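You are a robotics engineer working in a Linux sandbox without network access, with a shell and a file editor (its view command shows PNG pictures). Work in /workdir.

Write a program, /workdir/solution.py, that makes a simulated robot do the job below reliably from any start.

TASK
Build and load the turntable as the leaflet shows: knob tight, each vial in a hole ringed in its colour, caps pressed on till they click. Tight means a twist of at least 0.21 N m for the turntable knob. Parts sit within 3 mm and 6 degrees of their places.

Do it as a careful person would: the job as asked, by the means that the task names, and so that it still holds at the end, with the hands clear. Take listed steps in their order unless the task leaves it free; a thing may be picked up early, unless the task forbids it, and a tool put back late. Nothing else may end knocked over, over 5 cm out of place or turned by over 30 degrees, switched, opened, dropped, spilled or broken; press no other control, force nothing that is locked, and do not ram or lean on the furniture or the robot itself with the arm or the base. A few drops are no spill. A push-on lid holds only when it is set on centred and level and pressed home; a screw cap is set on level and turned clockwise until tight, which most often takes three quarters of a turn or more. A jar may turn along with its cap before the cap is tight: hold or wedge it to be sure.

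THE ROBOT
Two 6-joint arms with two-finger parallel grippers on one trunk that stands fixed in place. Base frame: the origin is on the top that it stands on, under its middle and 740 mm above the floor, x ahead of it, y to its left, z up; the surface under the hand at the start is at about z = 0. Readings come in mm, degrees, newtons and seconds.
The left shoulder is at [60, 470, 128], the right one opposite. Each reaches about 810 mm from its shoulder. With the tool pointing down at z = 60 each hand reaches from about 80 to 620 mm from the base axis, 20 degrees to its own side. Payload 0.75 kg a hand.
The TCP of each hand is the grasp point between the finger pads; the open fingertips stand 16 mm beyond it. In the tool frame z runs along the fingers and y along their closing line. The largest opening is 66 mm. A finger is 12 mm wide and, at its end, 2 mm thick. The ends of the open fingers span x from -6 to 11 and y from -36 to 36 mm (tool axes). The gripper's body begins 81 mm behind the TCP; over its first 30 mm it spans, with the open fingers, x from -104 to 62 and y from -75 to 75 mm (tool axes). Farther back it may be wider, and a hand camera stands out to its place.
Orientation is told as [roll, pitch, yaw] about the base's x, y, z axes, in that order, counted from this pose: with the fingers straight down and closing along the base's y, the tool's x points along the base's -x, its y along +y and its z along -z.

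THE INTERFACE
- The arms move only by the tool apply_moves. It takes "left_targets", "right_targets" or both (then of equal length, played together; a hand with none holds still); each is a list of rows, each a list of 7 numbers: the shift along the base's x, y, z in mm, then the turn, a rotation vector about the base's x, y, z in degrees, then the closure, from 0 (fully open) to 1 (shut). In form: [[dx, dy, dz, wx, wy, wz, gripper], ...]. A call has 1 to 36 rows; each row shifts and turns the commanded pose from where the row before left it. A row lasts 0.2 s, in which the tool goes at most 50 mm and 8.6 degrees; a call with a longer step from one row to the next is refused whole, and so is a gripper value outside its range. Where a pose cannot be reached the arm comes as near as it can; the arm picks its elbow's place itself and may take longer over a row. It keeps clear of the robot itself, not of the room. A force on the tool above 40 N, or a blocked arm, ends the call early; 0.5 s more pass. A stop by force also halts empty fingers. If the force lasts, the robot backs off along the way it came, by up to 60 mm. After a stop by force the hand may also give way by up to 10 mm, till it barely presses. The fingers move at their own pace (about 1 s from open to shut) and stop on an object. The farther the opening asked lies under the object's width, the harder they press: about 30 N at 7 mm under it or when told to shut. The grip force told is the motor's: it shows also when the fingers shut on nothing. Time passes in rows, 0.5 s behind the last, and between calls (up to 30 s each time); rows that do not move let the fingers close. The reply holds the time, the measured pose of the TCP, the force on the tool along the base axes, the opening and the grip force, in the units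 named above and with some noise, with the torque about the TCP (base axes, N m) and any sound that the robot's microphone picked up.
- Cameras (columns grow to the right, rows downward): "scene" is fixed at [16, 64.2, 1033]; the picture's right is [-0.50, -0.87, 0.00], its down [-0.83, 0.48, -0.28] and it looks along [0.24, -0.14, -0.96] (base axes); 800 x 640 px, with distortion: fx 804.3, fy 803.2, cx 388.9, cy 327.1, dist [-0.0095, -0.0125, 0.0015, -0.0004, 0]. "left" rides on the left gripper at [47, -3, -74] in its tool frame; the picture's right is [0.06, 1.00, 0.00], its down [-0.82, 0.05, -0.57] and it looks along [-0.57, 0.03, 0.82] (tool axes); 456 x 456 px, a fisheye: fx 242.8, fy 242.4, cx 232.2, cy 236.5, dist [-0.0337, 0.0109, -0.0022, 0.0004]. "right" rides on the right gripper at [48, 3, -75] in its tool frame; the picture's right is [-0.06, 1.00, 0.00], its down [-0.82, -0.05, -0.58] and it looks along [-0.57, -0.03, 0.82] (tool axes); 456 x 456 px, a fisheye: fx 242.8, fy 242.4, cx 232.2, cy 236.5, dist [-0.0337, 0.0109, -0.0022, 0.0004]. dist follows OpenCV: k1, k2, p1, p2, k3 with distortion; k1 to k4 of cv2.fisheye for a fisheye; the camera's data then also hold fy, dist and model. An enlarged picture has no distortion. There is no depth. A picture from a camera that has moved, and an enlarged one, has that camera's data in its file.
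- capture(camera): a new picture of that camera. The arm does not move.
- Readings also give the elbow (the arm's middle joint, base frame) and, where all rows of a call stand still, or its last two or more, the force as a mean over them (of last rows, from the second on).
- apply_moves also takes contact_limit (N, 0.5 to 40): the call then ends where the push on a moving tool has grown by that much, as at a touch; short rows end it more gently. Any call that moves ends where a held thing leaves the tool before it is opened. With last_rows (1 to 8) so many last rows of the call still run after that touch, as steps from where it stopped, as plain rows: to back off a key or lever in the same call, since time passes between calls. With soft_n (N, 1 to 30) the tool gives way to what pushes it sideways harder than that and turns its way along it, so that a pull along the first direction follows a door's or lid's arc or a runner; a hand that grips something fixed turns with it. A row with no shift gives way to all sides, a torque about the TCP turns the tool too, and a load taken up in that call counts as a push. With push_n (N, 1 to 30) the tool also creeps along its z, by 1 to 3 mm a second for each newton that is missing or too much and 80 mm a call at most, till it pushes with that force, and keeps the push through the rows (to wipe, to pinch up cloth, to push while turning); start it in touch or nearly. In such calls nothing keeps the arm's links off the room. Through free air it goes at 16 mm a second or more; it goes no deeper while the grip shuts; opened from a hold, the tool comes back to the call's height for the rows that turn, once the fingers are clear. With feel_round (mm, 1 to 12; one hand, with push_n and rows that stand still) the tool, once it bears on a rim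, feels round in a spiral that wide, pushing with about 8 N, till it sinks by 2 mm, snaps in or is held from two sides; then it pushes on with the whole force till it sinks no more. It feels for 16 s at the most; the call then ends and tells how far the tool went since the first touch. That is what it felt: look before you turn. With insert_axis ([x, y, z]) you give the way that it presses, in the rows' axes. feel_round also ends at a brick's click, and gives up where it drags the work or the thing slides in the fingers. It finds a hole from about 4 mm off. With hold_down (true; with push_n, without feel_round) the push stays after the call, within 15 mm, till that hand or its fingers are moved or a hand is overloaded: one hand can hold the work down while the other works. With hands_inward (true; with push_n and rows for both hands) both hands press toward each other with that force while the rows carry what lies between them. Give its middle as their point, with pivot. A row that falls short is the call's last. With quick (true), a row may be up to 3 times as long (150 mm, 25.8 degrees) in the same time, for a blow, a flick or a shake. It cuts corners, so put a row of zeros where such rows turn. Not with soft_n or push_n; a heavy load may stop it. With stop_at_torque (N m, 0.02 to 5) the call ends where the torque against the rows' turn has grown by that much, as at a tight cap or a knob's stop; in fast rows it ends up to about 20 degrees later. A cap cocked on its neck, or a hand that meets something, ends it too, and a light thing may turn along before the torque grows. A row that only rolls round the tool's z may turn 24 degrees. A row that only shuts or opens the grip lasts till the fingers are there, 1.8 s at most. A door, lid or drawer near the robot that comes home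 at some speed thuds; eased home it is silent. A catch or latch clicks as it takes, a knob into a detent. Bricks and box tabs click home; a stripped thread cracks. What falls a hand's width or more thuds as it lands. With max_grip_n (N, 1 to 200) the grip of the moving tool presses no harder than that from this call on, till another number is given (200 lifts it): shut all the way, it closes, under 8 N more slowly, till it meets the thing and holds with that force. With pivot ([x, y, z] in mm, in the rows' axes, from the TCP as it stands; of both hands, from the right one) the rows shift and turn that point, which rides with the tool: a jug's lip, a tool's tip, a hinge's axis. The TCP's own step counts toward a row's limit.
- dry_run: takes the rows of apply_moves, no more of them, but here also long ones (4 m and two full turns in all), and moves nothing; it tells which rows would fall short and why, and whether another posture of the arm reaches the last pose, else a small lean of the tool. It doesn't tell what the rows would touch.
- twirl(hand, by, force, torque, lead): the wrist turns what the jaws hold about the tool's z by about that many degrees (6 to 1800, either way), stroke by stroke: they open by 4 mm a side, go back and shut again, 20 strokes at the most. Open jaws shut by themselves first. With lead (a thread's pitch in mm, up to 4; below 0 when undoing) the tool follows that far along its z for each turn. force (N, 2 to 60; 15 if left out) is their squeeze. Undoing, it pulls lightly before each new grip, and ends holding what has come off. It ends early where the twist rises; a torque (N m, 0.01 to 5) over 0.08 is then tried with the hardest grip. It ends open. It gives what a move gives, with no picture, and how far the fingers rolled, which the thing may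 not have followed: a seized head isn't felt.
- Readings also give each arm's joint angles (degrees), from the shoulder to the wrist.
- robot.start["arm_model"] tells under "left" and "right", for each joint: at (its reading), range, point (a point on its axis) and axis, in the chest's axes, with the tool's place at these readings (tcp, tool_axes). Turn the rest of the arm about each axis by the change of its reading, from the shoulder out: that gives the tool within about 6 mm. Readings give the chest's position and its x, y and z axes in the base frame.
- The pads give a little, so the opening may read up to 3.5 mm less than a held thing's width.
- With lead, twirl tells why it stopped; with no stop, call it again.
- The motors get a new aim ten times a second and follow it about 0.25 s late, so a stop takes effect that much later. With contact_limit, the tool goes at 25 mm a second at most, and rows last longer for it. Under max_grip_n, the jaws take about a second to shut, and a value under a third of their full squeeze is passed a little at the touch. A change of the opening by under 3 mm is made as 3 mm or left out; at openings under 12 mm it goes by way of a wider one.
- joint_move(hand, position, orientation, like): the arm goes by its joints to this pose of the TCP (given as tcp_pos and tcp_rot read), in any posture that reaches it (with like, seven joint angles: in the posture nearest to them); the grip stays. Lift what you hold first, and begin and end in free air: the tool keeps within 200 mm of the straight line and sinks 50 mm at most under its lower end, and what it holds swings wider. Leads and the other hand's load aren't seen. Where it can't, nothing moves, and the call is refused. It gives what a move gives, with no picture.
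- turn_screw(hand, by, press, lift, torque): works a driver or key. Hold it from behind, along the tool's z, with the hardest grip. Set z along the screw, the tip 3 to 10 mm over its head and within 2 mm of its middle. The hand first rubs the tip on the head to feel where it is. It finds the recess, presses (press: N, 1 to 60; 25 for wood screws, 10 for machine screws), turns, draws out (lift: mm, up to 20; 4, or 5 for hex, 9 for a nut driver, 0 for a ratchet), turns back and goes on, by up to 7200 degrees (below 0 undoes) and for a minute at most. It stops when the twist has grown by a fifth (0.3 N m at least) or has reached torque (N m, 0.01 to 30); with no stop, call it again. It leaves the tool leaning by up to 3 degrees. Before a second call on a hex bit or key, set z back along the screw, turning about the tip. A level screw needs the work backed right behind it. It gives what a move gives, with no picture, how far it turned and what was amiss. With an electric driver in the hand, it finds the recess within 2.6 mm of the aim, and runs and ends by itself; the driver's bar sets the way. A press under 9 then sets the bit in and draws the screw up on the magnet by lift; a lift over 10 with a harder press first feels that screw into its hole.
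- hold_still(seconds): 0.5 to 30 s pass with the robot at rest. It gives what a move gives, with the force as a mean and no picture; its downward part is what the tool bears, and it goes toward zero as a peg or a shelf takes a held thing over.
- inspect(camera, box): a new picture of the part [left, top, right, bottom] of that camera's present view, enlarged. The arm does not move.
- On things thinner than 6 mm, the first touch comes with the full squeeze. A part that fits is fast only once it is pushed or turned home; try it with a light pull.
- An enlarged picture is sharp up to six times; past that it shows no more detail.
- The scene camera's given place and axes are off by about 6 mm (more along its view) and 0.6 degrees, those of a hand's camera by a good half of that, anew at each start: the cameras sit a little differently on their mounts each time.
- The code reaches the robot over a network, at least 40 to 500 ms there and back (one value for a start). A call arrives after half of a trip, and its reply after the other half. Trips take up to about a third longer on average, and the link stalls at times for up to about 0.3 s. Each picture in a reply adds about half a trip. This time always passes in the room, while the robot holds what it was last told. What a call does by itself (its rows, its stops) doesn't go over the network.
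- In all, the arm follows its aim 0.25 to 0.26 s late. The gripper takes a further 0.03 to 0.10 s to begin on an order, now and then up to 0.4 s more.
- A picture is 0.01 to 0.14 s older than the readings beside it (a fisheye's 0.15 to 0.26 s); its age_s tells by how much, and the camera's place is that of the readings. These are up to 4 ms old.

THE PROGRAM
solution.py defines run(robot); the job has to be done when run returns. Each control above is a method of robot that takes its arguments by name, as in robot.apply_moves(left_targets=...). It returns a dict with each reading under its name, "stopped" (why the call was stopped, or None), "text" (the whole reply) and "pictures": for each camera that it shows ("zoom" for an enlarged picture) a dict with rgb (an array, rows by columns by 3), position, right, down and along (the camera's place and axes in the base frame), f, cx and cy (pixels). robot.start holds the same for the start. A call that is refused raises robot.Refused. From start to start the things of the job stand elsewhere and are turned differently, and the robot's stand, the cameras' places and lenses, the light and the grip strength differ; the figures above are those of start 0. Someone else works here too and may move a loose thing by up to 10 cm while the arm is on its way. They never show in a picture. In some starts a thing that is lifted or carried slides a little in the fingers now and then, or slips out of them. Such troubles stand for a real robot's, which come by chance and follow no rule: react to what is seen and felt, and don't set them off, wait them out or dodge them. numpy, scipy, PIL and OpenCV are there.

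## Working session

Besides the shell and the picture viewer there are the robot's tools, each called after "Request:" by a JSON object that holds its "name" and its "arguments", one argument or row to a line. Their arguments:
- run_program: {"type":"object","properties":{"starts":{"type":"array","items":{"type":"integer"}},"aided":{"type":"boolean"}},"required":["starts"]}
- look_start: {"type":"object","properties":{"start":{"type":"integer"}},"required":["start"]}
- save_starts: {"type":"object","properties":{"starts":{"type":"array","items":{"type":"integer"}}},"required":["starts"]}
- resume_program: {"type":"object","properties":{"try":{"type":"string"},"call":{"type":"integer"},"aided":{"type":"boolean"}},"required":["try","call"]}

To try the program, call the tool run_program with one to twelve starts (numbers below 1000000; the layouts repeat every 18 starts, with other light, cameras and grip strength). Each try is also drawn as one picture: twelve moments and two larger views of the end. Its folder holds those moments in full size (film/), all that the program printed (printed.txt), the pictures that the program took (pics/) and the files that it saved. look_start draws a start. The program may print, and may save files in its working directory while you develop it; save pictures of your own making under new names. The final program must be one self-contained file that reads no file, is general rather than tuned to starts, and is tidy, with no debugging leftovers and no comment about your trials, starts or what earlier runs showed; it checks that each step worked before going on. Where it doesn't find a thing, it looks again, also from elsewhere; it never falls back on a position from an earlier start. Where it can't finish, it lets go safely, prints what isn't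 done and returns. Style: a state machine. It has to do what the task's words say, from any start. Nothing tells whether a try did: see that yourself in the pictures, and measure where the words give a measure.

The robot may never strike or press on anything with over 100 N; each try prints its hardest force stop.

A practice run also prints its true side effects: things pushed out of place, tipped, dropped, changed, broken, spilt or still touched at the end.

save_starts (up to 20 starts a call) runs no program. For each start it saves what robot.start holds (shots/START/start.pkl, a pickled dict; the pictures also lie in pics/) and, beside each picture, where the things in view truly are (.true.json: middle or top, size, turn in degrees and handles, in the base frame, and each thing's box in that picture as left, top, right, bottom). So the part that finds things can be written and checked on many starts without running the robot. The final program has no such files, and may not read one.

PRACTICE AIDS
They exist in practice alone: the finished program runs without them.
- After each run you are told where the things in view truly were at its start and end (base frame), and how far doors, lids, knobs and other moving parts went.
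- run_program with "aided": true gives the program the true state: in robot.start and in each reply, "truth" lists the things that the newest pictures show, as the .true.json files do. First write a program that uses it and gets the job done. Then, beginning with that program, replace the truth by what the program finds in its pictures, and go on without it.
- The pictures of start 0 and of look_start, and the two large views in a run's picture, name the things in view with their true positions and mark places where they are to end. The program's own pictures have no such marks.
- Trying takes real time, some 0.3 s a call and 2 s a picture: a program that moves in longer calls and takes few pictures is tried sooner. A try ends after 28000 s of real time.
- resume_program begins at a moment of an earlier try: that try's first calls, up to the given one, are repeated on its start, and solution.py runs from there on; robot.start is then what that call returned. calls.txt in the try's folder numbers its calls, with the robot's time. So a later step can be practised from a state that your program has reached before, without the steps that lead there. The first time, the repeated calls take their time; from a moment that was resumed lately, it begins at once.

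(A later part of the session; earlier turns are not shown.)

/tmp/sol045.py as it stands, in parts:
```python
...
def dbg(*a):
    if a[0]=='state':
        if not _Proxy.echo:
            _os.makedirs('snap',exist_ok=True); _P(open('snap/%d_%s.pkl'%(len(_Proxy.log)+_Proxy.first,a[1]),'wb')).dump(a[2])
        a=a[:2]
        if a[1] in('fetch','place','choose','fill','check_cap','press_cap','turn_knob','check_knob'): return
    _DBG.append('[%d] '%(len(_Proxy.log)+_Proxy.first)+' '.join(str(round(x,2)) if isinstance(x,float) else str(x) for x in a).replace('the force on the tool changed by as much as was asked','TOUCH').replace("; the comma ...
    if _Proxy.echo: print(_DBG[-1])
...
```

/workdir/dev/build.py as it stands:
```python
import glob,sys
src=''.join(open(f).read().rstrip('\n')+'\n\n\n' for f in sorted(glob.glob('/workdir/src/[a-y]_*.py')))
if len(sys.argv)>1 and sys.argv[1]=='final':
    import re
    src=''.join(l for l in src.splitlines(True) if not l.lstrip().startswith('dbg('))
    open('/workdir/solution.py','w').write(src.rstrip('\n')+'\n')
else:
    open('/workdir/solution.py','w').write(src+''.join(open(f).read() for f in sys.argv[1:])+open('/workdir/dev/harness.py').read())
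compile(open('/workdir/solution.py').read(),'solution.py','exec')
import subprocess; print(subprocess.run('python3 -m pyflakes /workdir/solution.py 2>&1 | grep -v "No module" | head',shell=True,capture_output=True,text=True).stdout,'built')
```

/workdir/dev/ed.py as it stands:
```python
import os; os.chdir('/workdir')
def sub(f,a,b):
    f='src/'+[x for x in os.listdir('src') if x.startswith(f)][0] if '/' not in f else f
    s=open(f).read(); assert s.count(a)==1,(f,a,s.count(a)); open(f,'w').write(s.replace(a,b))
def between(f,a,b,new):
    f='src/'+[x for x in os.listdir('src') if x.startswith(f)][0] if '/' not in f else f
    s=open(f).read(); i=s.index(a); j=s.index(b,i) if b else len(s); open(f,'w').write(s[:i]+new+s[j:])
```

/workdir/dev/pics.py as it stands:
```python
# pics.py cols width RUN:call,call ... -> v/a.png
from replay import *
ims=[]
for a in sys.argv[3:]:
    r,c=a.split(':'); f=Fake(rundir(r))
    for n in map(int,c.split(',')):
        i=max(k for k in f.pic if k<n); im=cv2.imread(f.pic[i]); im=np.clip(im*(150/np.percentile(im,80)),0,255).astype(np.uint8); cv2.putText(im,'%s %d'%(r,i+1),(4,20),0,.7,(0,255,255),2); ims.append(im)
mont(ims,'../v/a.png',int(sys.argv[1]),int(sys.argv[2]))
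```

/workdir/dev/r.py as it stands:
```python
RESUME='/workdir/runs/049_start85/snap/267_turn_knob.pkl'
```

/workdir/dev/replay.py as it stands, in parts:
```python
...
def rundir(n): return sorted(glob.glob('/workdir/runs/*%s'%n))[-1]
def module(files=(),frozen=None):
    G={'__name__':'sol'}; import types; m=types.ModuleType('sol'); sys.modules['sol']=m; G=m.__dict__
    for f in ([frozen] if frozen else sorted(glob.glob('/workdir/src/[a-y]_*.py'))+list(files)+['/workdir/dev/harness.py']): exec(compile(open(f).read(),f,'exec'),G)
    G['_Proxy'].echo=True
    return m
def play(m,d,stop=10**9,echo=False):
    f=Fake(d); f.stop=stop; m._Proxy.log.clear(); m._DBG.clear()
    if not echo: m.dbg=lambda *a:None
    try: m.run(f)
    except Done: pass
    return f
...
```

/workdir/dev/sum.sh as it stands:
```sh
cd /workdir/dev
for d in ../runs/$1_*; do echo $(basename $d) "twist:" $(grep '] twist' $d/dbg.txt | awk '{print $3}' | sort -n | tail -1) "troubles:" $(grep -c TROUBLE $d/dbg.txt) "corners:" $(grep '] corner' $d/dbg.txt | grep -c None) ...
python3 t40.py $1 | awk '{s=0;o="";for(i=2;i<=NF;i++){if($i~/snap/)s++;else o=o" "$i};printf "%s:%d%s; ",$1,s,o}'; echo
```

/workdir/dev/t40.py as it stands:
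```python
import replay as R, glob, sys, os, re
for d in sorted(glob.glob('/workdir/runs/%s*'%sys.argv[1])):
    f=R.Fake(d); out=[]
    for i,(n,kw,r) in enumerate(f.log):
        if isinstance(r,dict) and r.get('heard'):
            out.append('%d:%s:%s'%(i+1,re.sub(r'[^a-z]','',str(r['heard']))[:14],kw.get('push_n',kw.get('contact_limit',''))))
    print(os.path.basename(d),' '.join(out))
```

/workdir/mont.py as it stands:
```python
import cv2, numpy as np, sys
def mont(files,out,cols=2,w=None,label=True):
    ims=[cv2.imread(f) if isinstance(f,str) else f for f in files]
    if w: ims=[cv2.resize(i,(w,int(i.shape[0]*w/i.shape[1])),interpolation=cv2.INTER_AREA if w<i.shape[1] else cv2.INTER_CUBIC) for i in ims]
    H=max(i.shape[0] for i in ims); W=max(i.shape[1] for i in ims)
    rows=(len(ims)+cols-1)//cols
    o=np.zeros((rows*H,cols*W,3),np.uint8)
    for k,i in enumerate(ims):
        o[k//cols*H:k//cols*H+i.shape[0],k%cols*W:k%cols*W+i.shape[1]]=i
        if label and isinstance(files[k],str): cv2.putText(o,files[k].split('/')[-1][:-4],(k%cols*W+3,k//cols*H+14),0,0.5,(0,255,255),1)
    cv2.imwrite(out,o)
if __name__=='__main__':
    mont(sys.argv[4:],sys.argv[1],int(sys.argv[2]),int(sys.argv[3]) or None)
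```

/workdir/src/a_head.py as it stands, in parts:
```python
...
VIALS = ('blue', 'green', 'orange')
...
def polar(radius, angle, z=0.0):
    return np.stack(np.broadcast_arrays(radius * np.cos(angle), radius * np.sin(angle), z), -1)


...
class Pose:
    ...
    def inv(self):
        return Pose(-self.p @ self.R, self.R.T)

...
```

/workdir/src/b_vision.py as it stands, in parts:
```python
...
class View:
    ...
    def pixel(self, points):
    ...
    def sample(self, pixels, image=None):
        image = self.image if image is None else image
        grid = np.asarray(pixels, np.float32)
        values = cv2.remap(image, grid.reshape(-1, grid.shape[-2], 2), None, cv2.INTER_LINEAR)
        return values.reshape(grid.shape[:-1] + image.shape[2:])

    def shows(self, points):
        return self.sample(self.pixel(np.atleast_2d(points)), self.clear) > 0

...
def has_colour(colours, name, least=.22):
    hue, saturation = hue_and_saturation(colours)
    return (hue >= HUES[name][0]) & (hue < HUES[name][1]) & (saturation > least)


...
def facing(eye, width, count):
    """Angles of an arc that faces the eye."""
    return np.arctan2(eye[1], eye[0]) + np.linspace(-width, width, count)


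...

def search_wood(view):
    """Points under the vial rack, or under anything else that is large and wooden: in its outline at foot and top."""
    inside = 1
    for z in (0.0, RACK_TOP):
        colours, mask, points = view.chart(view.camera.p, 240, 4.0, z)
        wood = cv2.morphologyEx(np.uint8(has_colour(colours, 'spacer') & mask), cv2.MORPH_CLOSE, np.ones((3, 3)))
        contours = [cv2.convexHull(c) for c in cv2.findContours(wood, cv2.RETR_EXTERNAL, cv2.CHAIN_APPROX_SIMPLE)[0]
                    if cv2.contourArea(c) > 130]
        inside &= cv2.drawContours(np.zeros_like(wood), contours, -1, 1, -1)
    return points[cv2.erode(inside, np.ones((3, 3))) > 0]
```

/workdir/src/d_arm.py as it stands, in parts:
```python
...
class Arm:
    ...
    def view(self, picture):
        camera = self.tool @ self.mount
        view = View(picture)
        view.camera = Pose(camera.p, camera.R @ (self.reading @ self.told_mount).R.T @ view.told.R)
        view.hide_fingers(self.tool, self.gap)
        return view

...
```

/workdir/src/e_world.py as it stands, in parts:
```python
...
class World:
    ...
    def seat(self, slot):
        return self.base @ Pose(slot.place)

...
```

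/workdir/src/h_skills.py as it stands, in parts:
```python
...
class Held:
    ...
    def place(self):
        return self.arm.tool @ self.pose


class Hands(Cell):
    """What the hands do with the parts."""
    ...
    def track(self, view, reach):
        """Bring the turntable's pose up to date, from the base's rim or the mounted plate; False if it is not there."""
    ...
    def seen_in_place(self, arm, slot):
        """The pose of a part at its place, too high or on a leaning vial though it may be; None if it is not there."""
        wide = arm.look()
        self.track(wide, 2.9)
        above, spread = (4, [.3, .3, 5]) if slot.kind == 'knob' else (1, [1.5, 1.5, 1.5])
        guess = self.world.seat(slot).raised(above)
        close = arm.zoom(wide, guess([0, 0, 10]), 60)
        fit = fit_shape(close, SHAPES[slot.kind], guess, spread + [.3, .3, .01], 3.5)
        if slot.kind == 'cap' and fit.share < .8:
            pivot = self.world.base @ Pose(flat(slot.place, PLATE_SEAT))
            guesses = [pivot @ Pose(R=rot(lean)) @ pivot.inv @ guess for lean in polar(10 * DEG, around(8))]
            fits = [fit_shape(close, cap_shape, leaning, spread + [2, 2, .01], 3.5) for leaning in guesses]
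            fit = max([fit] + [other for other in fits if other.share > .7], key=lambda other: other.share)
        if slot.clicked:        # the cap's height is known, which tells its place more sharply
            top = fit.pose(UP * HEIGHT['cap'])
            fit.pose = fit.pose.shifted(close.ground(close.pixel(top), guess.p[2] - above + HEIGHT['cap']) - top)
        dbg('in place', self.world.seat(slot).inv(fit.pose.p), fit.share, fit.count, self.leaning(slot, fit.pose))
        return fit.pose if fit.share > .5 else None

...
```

Request:
{"name": "run_program", "arguments": {
  "starts": [95,103,104,105,106,107,108,109]
}}

```text
start 95: the program ran to its end; ended at 1386 s after 699 calls; force stops 0; side effects: none; picture: runs/058_start95/film.png
truly, at the start (base frame, mm): turntable base middle [343.0, -62.0, 35.0], turned 7.0 degrees; brass spacer middle [206.0, 338.0, 8.0], turned 145.0 degrees; brass spacer middle [454.0, 77.0, 8.0], turned 65.0 degrees; brass spacer middle [254.0, 252.0, 8.0], turned -116.0 degrees; hole plate middle [397.0, 245.0, 9.0], turned -172.0 degrees; blue banded vial middle [355.0, -395.0, 23.0], turned -44.0 degrees; orange banded vial middle [575.0, -161.0, 23.0], turned -58.0 degrees; green banded vial middle [535.0, -206.0, 23.0], turned -58.0 degrees; orange banded vial middle [224.0, -338.0, 23.0], turned -97.0 degrees; green banded vial middle [490.0, -154.0, 23.0], turned -125.0 degrees; blue banded vial middle [269.0, -186.0, 23.0], turned -139.0 degrees; turntable knob middle [192.0, 55.0, 8.0], turned 127.0 degrees; snap cap middle [591.0, -238.0, 6.0], turned 84.0 degrees; snap cap middle [463.0, -24.0, 6.0], turned 77.0 degrees; snap cap middle [146.0, -228.0, 6.0], turned 27.0 degrees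; snap cap middle [185.0, -46.0, 6.0], turned -29.0 degrees
truly, at the end (base frame, mm): turntable base middle [343.0, -62.0, 35.0], turned 6.0 degrees; brass spacer middle [376.0, -69.0, 32.0], turned 148.0 degrees; hole plate middle [343.0, -61.0, 49.0], turned 6.0 degrees; blue banded vial middle [294.0, -23.0, 47.0], turned 9.0 degrees; orange banded vial middle [390.0, -100.0, 47.0], turned -128.0 degrees; green banded vial middle [336.0, 0.0, 47.0], turned -6.0 degrees; orange banded vial middle [381.0, -13.0, 47.0], turned -67.0 degrees; green banded vial middle [404.0, -55.0, 47.0], turned -117.0 degrees; blue banded vial middle [350.0, -123.0, 47.0], turned -134.0 degrees; turntable knob middle [343.0, -62.0, 66.0], turned 84.0 degrees; snap cap middle [404.0, -55.0, 67.0], turned 121.0 degrees; snap cap middle [350.0, -123.0, 67.0], turned 81.0 degrees; snap cap middle [294.0, -23.0, 67.0], turned 19.0 degrees; snap cap middle [390.0, -100.0, 67.0], turned -53.0 degrees; snap cap middle [336.0, 0.0, 67.0], turned -117.0 degrees; snap cap middle [381.0, -13.0, 67.0], turned 114.0 degrees
fetch: the cap is not where it was
The turntable is built and loaded.
calls 699 real 696

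start 103: the program ran to its end; ended at 1147 s after 625 calls; force stops 0; side effects: none; picture: runs/058_start103/film.png
truly, at the start (base frame, mm): turntable base middle [288.0, -28.0, 35.0], turned -17.0 degrees; brass spacer middle [135.0, -19.0, 8.0], turned 109.0 degrees; brass spacer middle [428.0, -2.0, 8.0], turned -146.0 degrees; brass spacer middle [148.0, -95.0, 8.0], turned -46.0 degrees; hole plate middle [238.0, 296.0, 9.0], turned -118.0 degrees; blue banded vial middle [157.0, -161.0, 23.0], turned -45.0 degrees; orange banded vial middle [194.0, -404.0, 23.0], turned -100.0 degrees; green banded vial middle [443.0, -138.0, 23.0], turned 129.0 degrees; orange banded vial middle [200.0, -360.0, 23.0], turned -140.0 degrees; green banded vial middle [441.0, -216.0, 23.0], turned 76.0 degrees; blue banded vial middle [199.0, -228.0, 23.0], turned -67.0 degrees; turntable knob middle [201.0, 145.0, 8.0], turned -65.0 degrees; snap cap middle [250.0, 106.0, 6.0], turned 98.0 degrees; snap cap middle [404.0, -367.0, 6.0], turned 81.0 degrees; snap cap middle [249.0, -326.0, 6.0], turned -150.0 degrees; snap cap middle [-18.0, -255.0, 6.0], turned -94.0 degrees
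truly, at the end (base frame, mm): turntable base middle [288.0, -28.0, 35.0], turned -17.0 degrees; hole plate middle [289.0, -29.0, 49.0], turned -17.0 degrees; blue banded vial middle [270.0, -87.0, 47.0], turned -62.0 degrees; orange banded vial middle [344.0, 0.0, 47.0], turned -120.0 degrees; green banded vial middle [348.0, -47.0, 47.0], turned 125.0 degrees; orange banded vial middle [318.0, -84.0, 47.0], turned -133.0 degrees; green banded vial middle [307.0, 30.0, 47.0], turned 101.0 degrees; blue banded vial middle [260.0, 26.0, 47.0], turned -42.0 degrees; turntable knob middle [288.0, -28.0, 66.0], turned 139.0 degrees; snap cap middle [270.0, -87.0, 67.0], turned 79.0 degrees; snap cap middle [307.0, 30.0, 67.0], turned 131.0 degrees; snap cap middle [344.0, 0.0, 67.0], turned -122.0 degrees; snap cap middle [260.0, 26.0, 67.0], turned -131.0 degrees; snap cap middle [348.0, -47.0, 67.0], turned 170.0 degrees; snap cap middle [318.0, -84.0, 67.0], turned -9.0 degrees; gas inlet tube middle [321.0, 470.0, 54.0], turned -90.0 degrees
The turntable is built and loaded.
calls 625 real 613

start 104: the program ran to its end; ended at 1162 s after 664 calls; force stops 0; side effects: none; picture: runs/058_start104/film.png
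truly, at the start (base frame, mm): turntable base middle [281.0, 36.0, 35.0], turned -100.0 degrees; brass spacer middle [114.0, 142.0, 8.0], turned 61.0 degrees; brass spacer middle [218.0, 168.0, 8.0], turned -156.0 degrees; brass spacer middle [406.0, 108.0, 8.0], turned 89.0 degrees; hole plate middle [249.0, 293.0, 9.0], turned 98.0 degrees; blue banded vial middle [321.0, -85.0, 23.0], turned -1.0 degrees; orange banded vial middle [261.0, -232.0, 23.0], turned 169.0 degrees; green banded vial middle [209.0, -191.0, 23.0], turned -105.0 degrees; orange banded vial middle [464.0, -319.0, 23.0], turned -80.0 degrees; green banded vial middle [70.0, -211.0, 23.0], turned -169.0 degrees; blue banded vial middle [108.0, -147.0, 23.0], turned -140.0 degrees; turntable knob middle [131.0, 61.0, 8.0], turned 51.0 degrees; snap cap middle [422.0, 156.0, 6.0], turned -94.0 degrees; snap cap middle [262.0, -189.0, 6.0], turned -167.0 degrees; snap cap middle [284.0, -288.0, 6.0], turned 70.0 degrees; snap cap middle [451.0, -265.0, 6.0], turned -20.0 degrees
truly, at the end (base frame, mm): turntable base middle [281.0, 36.0, 35.0], turned -100.0 degrees; hole plate middle [281.0, 36.0, 49.0], turned -100.0 degrees; blue banded vial middle [221.0, 47.0, 47.0], turned 3.0 degrees; orange banded vial middle [230.0, 0.0, 47.0], turned -172.0 degrees; green banded vial middle [270.0, -25.0, 47.0], turned -100.0 degrees; orange banded vial middle [316.0, -15.0, 47.0], turned -46.0 degrees; green banded vial middle [342.0, 25.0, 47.0], turned 119.0 degrees; blue banded vial middle [332.0, 71.0, 47.0], turned -151.0 degrees; turntable knob middle [281.0, 36.0, 66.0], turned 49.0 degrees; snap cap middle [316.0, -15.0, 67.0], turned -108.0 degrees; snap cap middle [230.0, 0.0,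 67.0], turned -161.0 degrees; snap cap middle [342.0, 25.0, 67.0], turned 105.0 degrees; snap cap middle [332.0, 71.0, 67.0], turned 30.0 degrees; snap cap middle [270.0, -25.0, 67.0], turned -41.0 degrees; snap cap middle [221.0, 47.0, 67.0], turned -153.0 degrees; gas inlet tube middle [321.0, 520.0, 54.0], turned -90.0 degrees
The turntable is built and loaded.
calls 664 real 618

start 105: the program ran to its end; ended at 1328 s after 625 calls; force stops 0; side effects: none; picture: runs/058_start105/film.png
truly, at the start (base frame, mm): turntable base middle [316.0, -167.0, 35.0], turned 178.0 degrees; brass spacer middle [50.0, -119.0, 8.0], turned 76.0 degrees; brass spacer middle [137.0, 56.0, 8.0], turned -8.0 degrees; brass spacer middle [112.0, 213.0, 8.0], turned -125.0 degrees; hole plate middle [344.0, 53.0, 9.0], turned -21.0 degrees; blue banded vial middle [466.0, -365.0, 23.0], turned 23.0 degrees; orange banded vial middle [444.0, -461.0, 23.0], turned -14.0 degrees; green banded vial middle [92.0, -283.0, 23.0], turned -111.0 degrees; orange banded vial middle [205.0, -409.0, 23.0], turned -105.0 degrees; green banded vial middle [158.0, -51.0, 23.0], turned -24.0 degrees; blue banded vial middle [219.0, -479.0, 23.0], turned 43.0 degrees; turntable knob middle [174.0, -149.0, 8.0], turned -135.0 degrees; snap cap middle [182.0, 42.0, 6.0], turned -95.0 degrees; snap cap middle [129.0, -229.0, 6.0], turned 114.0 degrees; snap cap middle [265.0, -409.0, 6.0], turned 3.0 degrees; snap cap middle [515.0, -369.0, 6.0], turned -75.0 degrees
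truly, at the end (base frame, mm): turntable base middle [316.0, -167.0, 35.0], turned 177.0 degrees; brass spacer middle [285.0, -154.0, 32.0], turned -116.0 degrees; hole plate middle [316.0, -167.0, 49.0], turned 176.0 degrees; blue banded vial middle [320.0, -105.0, 47.0], turned 65.0 degrees; orange banded vial middle [270.0, -208.0, 47.0], turned 57.0 degrees; green banded vial middle [312.0, -229.0, 47.0], turned -136.0 degrees; orange banded vial middle [275.0, -121.0, 47.0], turned -93.0 degrees; green banded vial middle [255.0, -163.0, 47.0], turned -44.0 degrees; blue banded vial middle [357.0, -213.0, 47.0], turned 86.0 degrees; turntable knob middle [316.0, -167.0, 66.0], turned -173.0 degrees; snap cap middle [320.0, -104.0, 68.0], turned -109.0 degrees; snap cap middle [275.0, -121.0, 67.0], turned 95.0 degrees; snap cap middle [270.0, -208.0, 68.0], turned 43.0 degrees; snap cap middle [312.0, -229.0, 68.0], turned -64.0 degrees; snap cap middle [357.0, -213.0, 67.0], turned 72.0 degrees; snap cap middle [255.0, -163.0, 68.0], turned 163.0 degrees
fetch: the plate is not where it was
The turntable is built and loaded.
calls 625 real 659

start 106: the program ran to its end; ended at 1288 s after 650 calls; force stops 0; side effects: none; picture: runs/058_start106/film.png
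truly, at the start (base frame, mm): turntable base middle [305.0, -109.0, 35.0], turned -90.0 degrees; brass spacer middle [414.0, -154.0, 8.0], turned -26.0 degrees; brass spacer middle [79.0, 109.0, 8.0], turned 109.0 degrees; brass spacer middle [453.0, 37.0, 8.0], turned -113.0 degrees; hole plate middle [357.0, 221.0, 9.0], turned -52.0 degrees; blue banded vial middle [479.0, -455.0, 23.0], turned 178.0 degrees; orange banded vial middle [494.0, -242.0, 23.0], turned -138.0 degrees; green banded vial middle [565.0, -344.0, 23.0], turned -73.0 degrees; orange banded vial middle [180.0, -171.0, 23.0], turned 111.0 degrees; green banded vial middle [316.0, -283.0, 23.0], turned 142.0 degrees; blue banded vial middle [499.0, 15.0, 23.0], turned 22.0 degrees; turntable knob middle [177.0, 76.0, 8.0], turned 141.0 degrees; snap cap middle [406.0, -442.0, 6.0], turned 119.0 degrees; snap cap middle [209.0, -292.0, 6.0], turned -145.0 degrees; snap cap middle [486.0, -71.0, 6.0], turned -122.0 degrees; snap cap middle [100.0, -149.0, 6.0], turned 176.0 degrees
truly, at the end (base frame, mm): turntable base middle [305.0, -109.0, 35.0], turned -90.0 degrees; hole plate middle [305.0, -109.0, 49.0], turned -90.0 degrees; blue banded vial middle [349.0, -65.0, 47.0], turned -120.0 degrees; orange banded vial middle [350.0, -153.0, 47.0], turned -121.0 degrees; green banded vial middle [367.0, -109.0, 47.0], turned -72.0 degrees; orange banded vial middle [262.0, -154.0, 47.0], turned 112.0 degrees; green banded vial middle [306.0, -172.0, 47.0], turned 172.0 degrees; blue banded vial middle [243.0, -111.0, 47.0], turned -7.0 degrees; turntable knob middle [305.0, -109.0, 66.0], turned 108.0 degrees; snap cap middle [349.0, -65.0, 68.0], turned 178.0 degrees; snap cap middle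 [261.0, -154.0, 68.0], turned -131.0 degrees; snap cap middle [350.0, -153.0, 67.0], turned -119.0 degrees; snap cap middle [243.0, -111.0, 67.0], turned 147.0 degrees; snap cap middle [306.0, -171.0, 68.0], turned -80.0 degrees; snap cap middle [367.0, -109.0, 67.0], turned 7.0 degrees; rubber septum middle [319.0, 420.0, 35.0], turned -90.0 degrees
fetch: the spacer is not where it was
The turntable is built and loaded.
calls 650 real 646

start 107: the program ran to its end; ended at 1234 s after 640 calls; force stops 0; side effects: none; picture: runs/058_start107/film.png
truly, at the start (base frame, mm): turntable base middle [334.0, -140.0, 35.0], turned -80.0 degrees; brass spacer middle [145.0, -58.0, 8.0], turned 158.0 degrees; brass spacer middle [479.0, -48.0, 8.0], turned -24.0 degrees; brass spacer middle [184.0, -4.0, 8.0], turned -116.0 degrees; hole plate middle [305.0, 121.0, 9.0], turned -89.0 degrees; blue banded vial middle [302.0, -531.0, 23.0], turned -178.0 degrees; orange banded vial middle [261.0, -281.0, 23.0], turned -23.0 degrees; green banded vial middle [327.0, -358.0, 23.0], turned 78.0 degrees; orange banded vial middle [188.0, -265.0, 23.0], turned 63.0 degrees; green banded vial middle [189.0, -169.0, 23.0], turned -29.0 degrees; blue banded vial middle [189.0, -457.0, 23.0], turned -135.0 degrees; turntable knob middle [202.0, -81.0, 8.0], turned -143.0 degrees; snap cap middle [577.0, -397.0, 6.0], turned 115.0 degrees; snap cap middle [538.0, -483.0, 6.0], turned 77.0 degrees; snap cap middle [280.0, -406.0, 6.0], turned 81.0 degrees; snap cap middle [463.0, -480.0, 6.0], turned -122.0 degrees
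truly, at the end (base frame, mm): turntable base middle [334.0, -140.0, 35.0], turned -80.0 degrees; hole plate middle [334.0, -140.0, 49.0], turned -80.0 degrees; blue banded vial middle [369.0, -89.0, 47.0], turned -125.0 degrees; orange banded vial middle [299.0, -191.0, 47.0], turned -28.0 degrees; green banded vial middle [395.0, -129.0, 47.0], turned 90.0 degrees; orange banded vial middle [384.0, -176.0, 47.0], turned 46.0 degrees; green banded vial middle [345.0, -201.0, 47.0], turned -34.0 degrees; blue banded vial middle [272.0, -152.0, 47.0], turned -80.0 degrees; turntable knob middle [334.0, -140.0, 66.0], turned 179.0 degrees; snap cap middle [344.0, -201.0, 68.0], turned 142.0 degrees; snap cap middle [384.0, -175.0, 68.0], turned 115.0 degrees; snap cap middle [272.0, -152.0, 67.0], turned 122.0 degrees; snap cap middle [395.0, -129.0, 67.0], turned -71.0 degrees; snap cap middle [299.0, -191.0, 67.0], turned -65.0 degrees; snap cap middle [369.0, -89.0, 67.0], turned -141.0 degrees; electrode holder middle [345.0, 430.0, 17.0], turned -90.0 degrees
fetch: the plate is not where it was
The turntable is built and loaded.
calls 640 real 641

start 108: the program ran to its end; ended at 1278 s after 667 calls; force stops 0; side effects: none; picture: runs/058_start108/film.png
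truly, at the start (base frame, mm): turntable base middle [352.0, -14.0, 35.0], turned -102.0 degrees; brass spacer middle [212.0, 227.0, 8.0], turned -121.0 degrees; brass spacer middle [219.0, 154.0, 8.0], turned -11.0 degrees; brass spacer middle [89.0, -3.0, 8.0], turned -9.0 degrees; hole plate middle [357.0, 211.0, 9.0], turned 168.0 degrees; blue banded vial middle [481.0, -348.0, 23.0], turned -125.0 degrees; orange banded vial middle [186.0, -111.0, 23.0], turned -65.0 degrees; green banded vial middle [99.0, -313.0, 23.0], turned 150.0 degrees; orange banded vial middle [187.0, -183.0, 23.0], turned 112.0 degrees; green banded vial middle [255.0, -219.0, 23.0], turned 102.0 degrees; blue banded vial middle [203.0, -375.0, 23.0], turned 137.0 degrees; turntable knob middle [211.0, 77.0, 8.0], turned 159.0 degrees; snap cap middle [224.0, -268.0, 6.0], turned -34.0 degrees; snap cap middle [143.0, -297.0, 6.0], turned -138.0 degrees; snap cap middle [322.0, -450.0, 6.0], turned -2.0 degrees; snap cap middle [63.0, -65.0, 6.0], turned -33.0 degrees
truly, at the end (base frame, mm): turntable base middle [352.0, -14.0, 35.0], turned -102.0 degrees; hole plate middle [352.0, -14.0, 49.0], turned -103.0 degrees; blue banded vial middle [405.0, 20.0, 47.0], turned -62.0 degrees; orange banded vial middle [300.0, -47.0, 47.0], turned -76.0 degrees; green banded vial middle [413.0, -27.0, 47.0], turned 32.0 degrees; orange banded vial middle [385.0, -66.0, 47.0], turned 100.0 degrees; green banded vial middle [339.0, -73.0, 47.0], turned 119.0 degrees; blue banded vial middle [292.0, 0.0, 47.0], turned 169.0 degrees; turntable knob middle [352.0, -14.0, 66.0], turned 122.0 degrees; snap cap middle [300.0, -47.0, 68.0], turned -16.0 degrees; snap cap middle [385.0, -66.0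, 68.0], turned -150.0 degrees; snap cap middle [413.0, -27.0, 68.0], turned 46.0 degrees; snap cap middle [339.0, -73.0, 67.0], turned -65.0 degrees; snap cap middle [292.0, 0.0, 68.0], turned -140.0 degrees; snap cap middle [405.0, 20.0, 68.0], turned -46.0 degrees; electrode holder middle [295.0, 480.0, 17.0], turned -90.0 degrees
The turntable is built and loaded.
calls 667 real 664

start 109: the program ran to its end; ended at 1512 s after 672 calls; force stops 0; side effects: none; picture: runs/058_start109/film.png
truly, at the start (base frame, mm): turntable base middle [347.0, -35.0, 35.0], turned -91.0 degrees; brass spacer middle [338.0, 389.0, 8.0], turned 104.0 degrees; brass spacer middle [149.0, 102.0, 8.0], turned -97.0 degrees; brass spacer middle [87.0, 181.0, 8.0], turned -164.0 degrees; hole plate middle [406.0, 209.0, 9.0], turned -94.0 degrees; blue banded vial middle [395.0, 89.0, 23.0], turned -93.0 degrees; orange banded vial middle [164.0, -362.0, 23.0], turned -57.0 degrees; green banded vial middle [474.0, -109.0, 23.0], turned 95.0 degrees; orange banded vial middle [102.0, -71.0, 23.0], turned -141.0 degrees; green banded vial middle [190.0, -128.0, 23.0], turned 161.0 degrees; blue banded vial middle [281.0, -187.0, 23.0], turned 153.0 degrees; turntable knob middle [247.0, 176.0, 8.0], turned -122.0 degrees; snap cap middle [493.0, -215.0, 6.0], turned 155.0 degrees; snap cap middle [462.0, -51.0, 6.0], turned -152.0 degrees; snap cap middle [315.0, -260.0, 6.0], turned 60.0 degrees; snap cap middle [170.0, -68.0, 6.0], turned -163.0 degrees
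truly, at the end (base frame, mm): turntable base middle [346.0, -34.0, 35.0], turned -93.0 degrees; hole plate middle [346.0, -33.0, 49.0], turned -93.0 degrees; blue banded vial middle [285.0, -30.0, 47.0], turned -96.0 degrees; orange banded vial middle [387.0, -79.0, 47.0], turned -45.0 degrees; green banded vial middle [343.0, -95.0, 47.0], turned 108.0 degrees; orange banded vial middle [300.0, -74.0, 47.0], turned -157.0 degrees; green banded vial middle [408.0, -37.0, 47.0], turned 112.0 degrees; blue banded vial middle [393.0, 9.0, 47.0], turned 178.0 degrees; turntable knob middle [346.0, -34.0, 66.0], turned -178.0 degrees; snap cap middle [408.0, -37.0, 67.0], turned -136.0 degrees; snap cap middle [388.0, -79.0, 68.0], turned -126.0 degrees; snap cap middle [343.0, -95.0, 68.0], turned 72.0 degrees; snap cap middle [285.0, -30.0, 67.0], turned -167.0 degrees; snap cap middle [300.0, -74.0, 67.0], turned -161.0 degrees; snap cap middle [393.0, 9.0, 67.0], turned -50.0 degrees; gas inlet tube middle [371.0, 470.0, 54.0], turned -90.0 degrees
fetch: the cap is not where it was
The turntable is built and loaded.
calls 672 real 743
```

```bash
cd /workdir; sh dev/sum.sh 058 | cut -c1-200; cat > dev/t63.py <<'E'
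import glob,re,sys,numpy as np,collections
R=collections.defaultdict(list)
for d in sorted(glob.glob('/workdir/runs/%s*'%sys.argv[1])):
    name=''
    for l in open(d+'/dbg.txt'):
        m=re.match(r'\[(\d+)\] (\S+) ?(.*)',l)
        if not m: continue
        n,w,r=m.groups()
        if w=='==': name=r.split()[0]
        if w=='in' and name in('spacer','vial'):
            v=[float(x) for x in re.findall(r'-?\d+\.?\d*',r)]; R[name].append(v)
            if v[3]<.7 or v[4]<30: print(d[-12:],n,name,v)
for k,v in R.items():
    v=np.array(v); print(k,len(v),'share',np.percentile(v[:,3],[0,5,50]),'count',np.percentile(v[:,4],[0,50]),'z',np.percentile(v[:,2],[0,50,100]),'xy',np.percentile(np.hypot(v[:,0],v[:,1]),[50,100]).round(1))
E
python3 dev/t63.py 058; python3 dev/t60.py 058 | head -6
```

```text
058_start103 twist: 0.36 troubles: 0 corners: 0/2 3116222
058_start104 twist: 0.37 troubles: 0 corners: 0/2 3116222
058_start105 twist: 0.35 troubles: 1 corners: 0/2 3116222
058_start106 twist: 0.37 troubles: 1 corners: 0/2 3116222
058_start107 twist: 0.37 troubles: 1 corners: 0/2 3116222
058_start108 twist: 0.34 troubles: 0 corners: 0/2 3116222
058_start109 twist: 0.39 troubles: 1 corners: 0/2 3116222
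058_start95 twist: 0.35 troubles: 1 corners: 0/2 3116222
058_start103:6; 058_start104:6; 058_start105:6; 058_start106:6; 058_start107:6; 058_start108:6; 058_start109:6; 058_start95:6; 
058_start103 390 vial [-0.3, -0.1, 0.6, 0.68, 57.0, 0.25]
058_start104 93 spacer [-0.3, 0.5, 0.2, 0.65, 88.0, 0.58]
058_start104 314 vial [0.2, 0.2, 1.4, 0.64, 56.0, 0.23]
058_start104 430 vial [-0.5, 0.3, 0.0, 0.59, 58.0, 0.63]
058_start106 321 vial [-0.5, 0.0, -0.5, 0.57, 58.0, 0.5]
058_start106 368 vial [0.5, -0.3, 0.2, 0.61, 57.0, 0.54]
058_start106 410 vial [0.2, 0.2, 0.7, 0.63, 57.0, 0.35]
058_start107 146 spacer [-0.6, -0.5, 0.8, 0.68, 88.0, 0.79]
058_start107 330 vial [1.0, -0.4, 0.8, 0.66, 56.0, 1.03]
058_start107 351 vial [0.7, 0.2, 0.7, 0.67, 57.0, 0.77]
058_start107 393 vial [-0.2, -0.1, 0.1, 0.59, 56.0, 0.21]
058_start107 419 vial [-0.2, 0.0, 0.8, 0.68, 56.0, 0.21]
058_start108 444 vial [0.4, -0.3, 0.1, 0.57, 58.0, 0.53]
058_start109 453 vial [-0.1, -0.3, 3.0, 0.6, 58.0, 0.34]
/058_start95 340 vial [1.1, -1.6, -0.2, 0.6, 58.0, 1.98]
/058_start95 369 vial [-0.8, -0.0, -0.2, 0.63, 57.0, 0.6]
/058_start95 399 vial [-0.6, -0.3, 1.3, 0.68, 57.0, 0.6]
spacer 24 share [0.65  0.683 0.765] count [72. 88.] z [-0.8  0.2  1.5] xy [0.5 0.9]
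vial 48 share [0.57  0.59  0.745] count [54. 56.] z [-0.5  1.2  3. ] xy [0.7 1.9]
137 Counter({4: 29, 3: 27, 5: 17, 7: 14, 8: 13, 2: 11, 6: 10, 9: 4, 11: 4, 14: 2, 12: 2, 10: 2, 15: 1, 13: 1})
spacer 24 entry [0.9 1.7 2.  2. ] bear [0.8 1.  1.4 1.4] second 1
hole 8 entry [0.9 1.8 2.4 2.5] bear [0.5 0.7 0.8 0.8] second 1
knob 9 entry [0.5 1.4 1.7 1.7] bear [0.5 1.4 1.6 1.6] second 0
vial 48 entry [1.1 2.  2.4 2.4] bear [0.6 1.3 1.6 1.7] second 1
cap 48 entry [1.1 1.8 2.5 2.5] bear [1.2 2.3 3.7 4.4] second 6
```

```bash
cd /workdir; python3 dev/t63.py 04 | head; python3 dev/t63.py 05[0-7] | head; cd dev; python3 pics.py 4 400 058_start106:321,368,410 058_start108:444 058_start104:93,430 058_start109:453 058_start107:146
```

```text
(no output)
```

View /workdir/v/a.png

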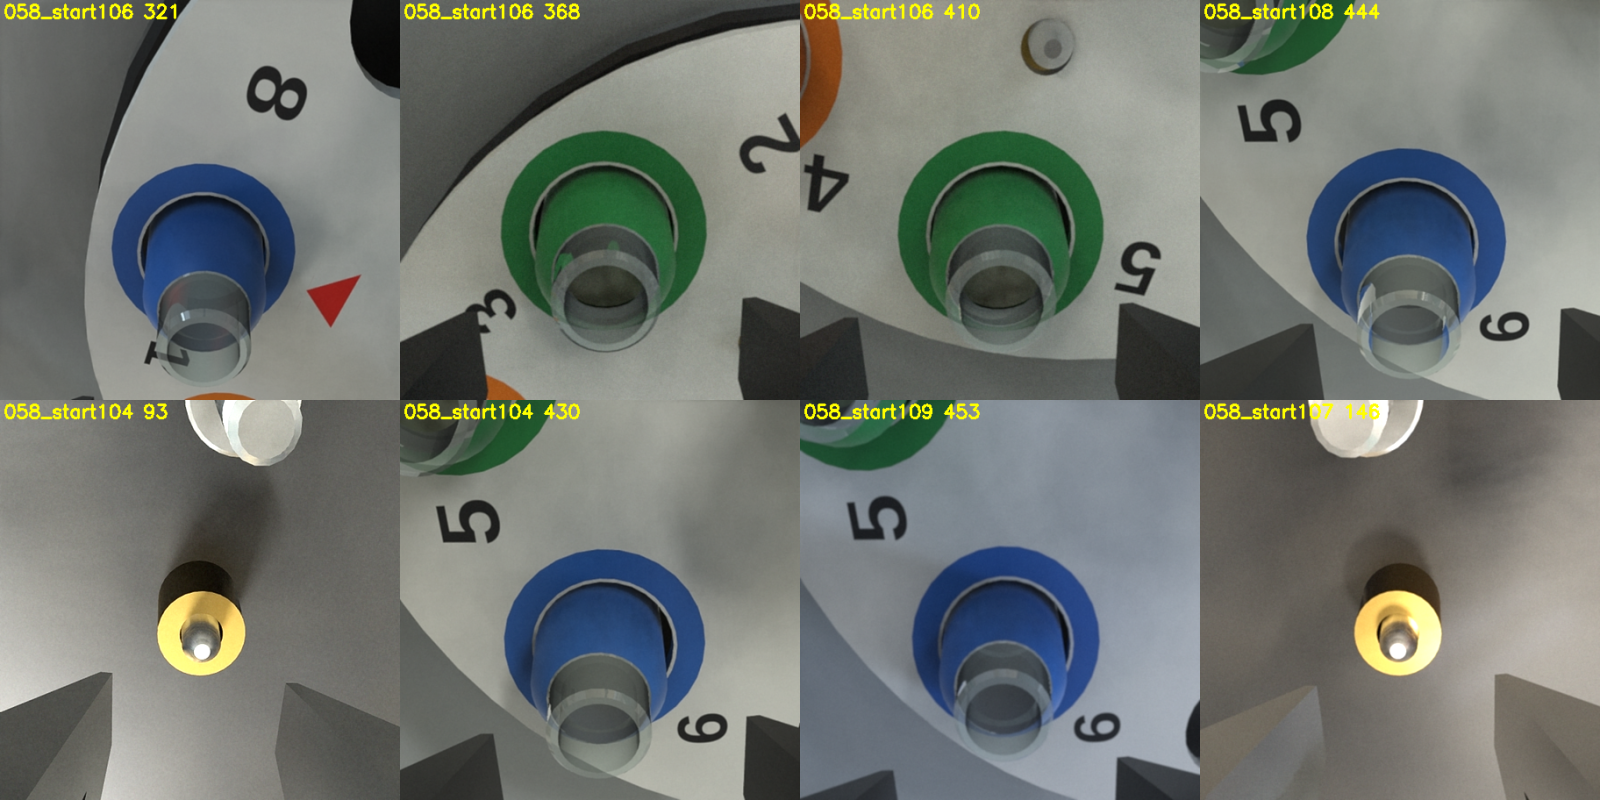

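```bash
cd /workdir/dev; cat > t64.py <<'E'
from replay import *
m=module(); np=m.np
def band(view,colour,seat):
    angles=m.facing(seat.inv(view.camera.p),.6,7)
    pts=seat(m.polar(9,angles,np.array([[23],[27],[31]])).reshape(-1,3))
    if not view.shows(pts).all(): return None
    return m.has_colour(view.sample(view.pixel(pts)),colour,.16).mean()
res={0:[],1:[]}
orig=m.Hands.track
def tr(self,view,reach):
    r=orig(self,view,reach)
    if reach==2.9 and self.slot.kind in m.VIALS:
        for s in self.world.slots:
            if s.kind in m.VIALS:
                b=band(view,s.kind,self.world.seat(s))
                if b is not None: res[int(s.filled or s is self.slot)].append((round(b,2),s is self.slot))
    return r
m.Hands.track=tr
for r in sys.argv[1:]:
    f=play(m,rundir(r),stop=460)
print('empty',sorted(x for x,_ in res[0])[-12:],len(res[0])); print('full',sorted(res[1])[:12],len(res[1]))
E
(python3 t64.py 058_start106 058_start104 058_start109 058_start95 > /tmp/o1 2>&1 &) ; python3 t64.py 058_start103 058_start105 058_start107 058_start108 2>&1 | tail -4; sleep 15; tail -4 /tmp/o1
```

```text
calls 460 real 24
calls 460 real 22
empty [np.float64(0.0), np.float64(0.0), np.float64(0.0), np.float64(0.0), np.float64(0.0), np.float64(0.0), np.float64(0.0), np.float64(0.0), np.float64(0.0), np.float64(0.0), np.float64(0.0), np.float64(0.0)] 34
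full [(np.float64(1.0), False), (np.float64(1.0), False), (np.float64(1.0), False), (np.float64(1.0), False), (np.float64(1.0), False), (np.float64(1.0), False), (np.float64(1.0), False), (np.float64(1.0), False), (np.float64(1.0), False), (np.float64(1.0), False), (np.float64(1.0), False), (np.float64(1.0), False)] 67
calls 460 real 24
calls 460 real 20
empty [np.float64(0.0), np.float64(0.0), np.float64(0.0), np.float64(0.0), np.float64(0.0), np.float64(0.0), np.float64(0.0), np.float64(0.0), np.float64(0.0), np.float64(0.0), np.float64(0.0), np.float64(0.1)] 38
full [(np.float64(1.0), False), (np.float64(1.0), False), (np.float64(1.0), False), (np.float64(1.0), False), (np.float64(1.0), False), (np.float64(1.0), False), (np.float64(1.0), False), (np.float64(1.0), False), (np.float64(1.0), False), (np.float64(1.0), False), (np.float64(1.0), False), (np.float64(1.0), False)] 62
```

```bash
cd /workdir/dev; cat > /tmp/e.py <<'E'
from ed import *
sub('b_vision',"def search_wood(view):",'''def band_shows(view, colour, place):
    """Whether a vial's coloured band shows over a hole, on the side that faces the camera."""
    points = place(polar(9, facing(place.inv(view.camera.p), .6, 7), np.array([[23], [27], [31]])))
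    return has_colour(view.sample(view.pixel(points)), colour, .16).mean() > .5


def search_wood(view):''')
sub('h_skills',"""        self.track(wide, 2.9)
        above, spread""","""        self.track(wide, 2.9)
        if slot.kind in VIALS:
            return self.world.seat(slot) if band_shows(wide, slot.kind, self.world.seat(slot)) else None
        above, spread""")
E
PYTHONPATH=. python3 /tmp/e.py; cd ..; ls runs/057_start95/snap | awk -F_ '$1>640 && $1<690'; echo "RESUME='/workdir/runs/057_start95/snap/672_salvage.pkl'" > dev/r.py; python3 dev/build.py dev/r.py
```

```text
649_check_cap.pkl
651_recover.pkl
653_choose.pkl
653_resume.pkl
657_check_cap.pkl
659_recover.pkl
661_choose.pkl
661_resume.pkl
665_check_cap.pkl
667_recover.pkl
669_choose.pkl
669_search.pkl
672_choose.pkl
672_salvage.pkl
676_recover.pkl
678_choose.pkl
678_search.pkl
 built
```

Request:
{"name": "resume_program", "arguments": {
  "try": "runs/057_start95",
  "call": 672
}}

```text
start 95: the program ran to its end; ended at 1591 s after 86 calls; force stops 0; side effects: none; picture: runs/059_start95/film.png
truly, at the start (base frame, mm): turntable base middle [343.0, -62.0, 35.0], turned 7.0 degrees; brass spacer middle [206.0, 338.0, 8.0], turned 145.0 degrees; brass spacer middle [454.0, 77.0, 8.0], turned 65.0 degrees; brass spacer middle [254.0, 252.0, 8.0], turned -116.0 degrees; hole plate middle [397.0, 245.0, 9.0], turned -172.0 degrees; blue banded vial middle [355.0, -395.0, 23.0], turned -44.0 degrees; orange banded vial middle [575.0, -161.0, 23.0], turned -58.0 degrees; green banded vial middle [535.0, -206.0, 23.0], turned -58.0 degrees; orange banded vial middle [224.0, -338.0, 23.0], turned -97.0 degrees; green banded vial middle [490.0, -154.0, 23.0], turned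 -125.0 degrees; blue banded vial middle [269.0, -186.0, 23.0], turned -139.0 degrees; turntable knob middle [192.0, 55.0, 8.0], turned 127.0 degrees; snap cap middle [591.0, -238.0, 6.0], turned 84.0 degrees; snap cap middle [463.0, -24.0, 6.0], turned 77.0 degrees; snap cap middle [146.0, -228.0, 6.0], turned 27.0 degrees; snap cap middle [185.0, -46.0, 6.0], turned -29.0 degrees
truly, at the end (base frame, mm): turntable base middle [343.0, -63.0, 35.0], turned 5.0 degrees; brass spacer middle [340.0, -28.0, 32.0], turned -138.0 degrees; hole plate middle [343.0, -62.0, 49.0], turned 5.0 degrees; blue banded vial middle [295.0, -22.0, 47.0], turned -16.0 degrees; orange banded vial middle [390.0, -102.0, 47.0], turned -55.0 degrees; green banded vial middle [337.0, 0.0, 47.0], turned 6.0 degrees; orange banded vial middle [383.0, -15.0, 47.0], turned -66.0 degrees; green banded vial middle [404.0, -56.0, 47.0], turned -119.0 degrees; blue banded vial middle [349.0, -123.0, 47.0], turned -135.0 degrees; turntable knob middle [343.0, -63.0, 66.0], turned 82.0 degrees; snap cap middle [383.0, -15.0, 67.0], turned 119.0 degrees; snap cap middle [390.0, -102.0, 67.0], turned -68.0 degrees; snap cap middle [295.0, -22.0, 67.0], turned -99.0 degrees; snap cap middle [404.0, -56.0, 67.0], turned -55.0 degrees; snap cap middle [337.0, 0.0, 67.0], turned -120.0 degrees; snap cap middle [349.0, -123.0, 68.0], turned 114.0 degrees
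The turntable is built and loaded.
calls 86 real 79
```

```bash
cd /workdir; python3 dev/build.py; cp src/* bak/src_v8/
```

```text
 built
```

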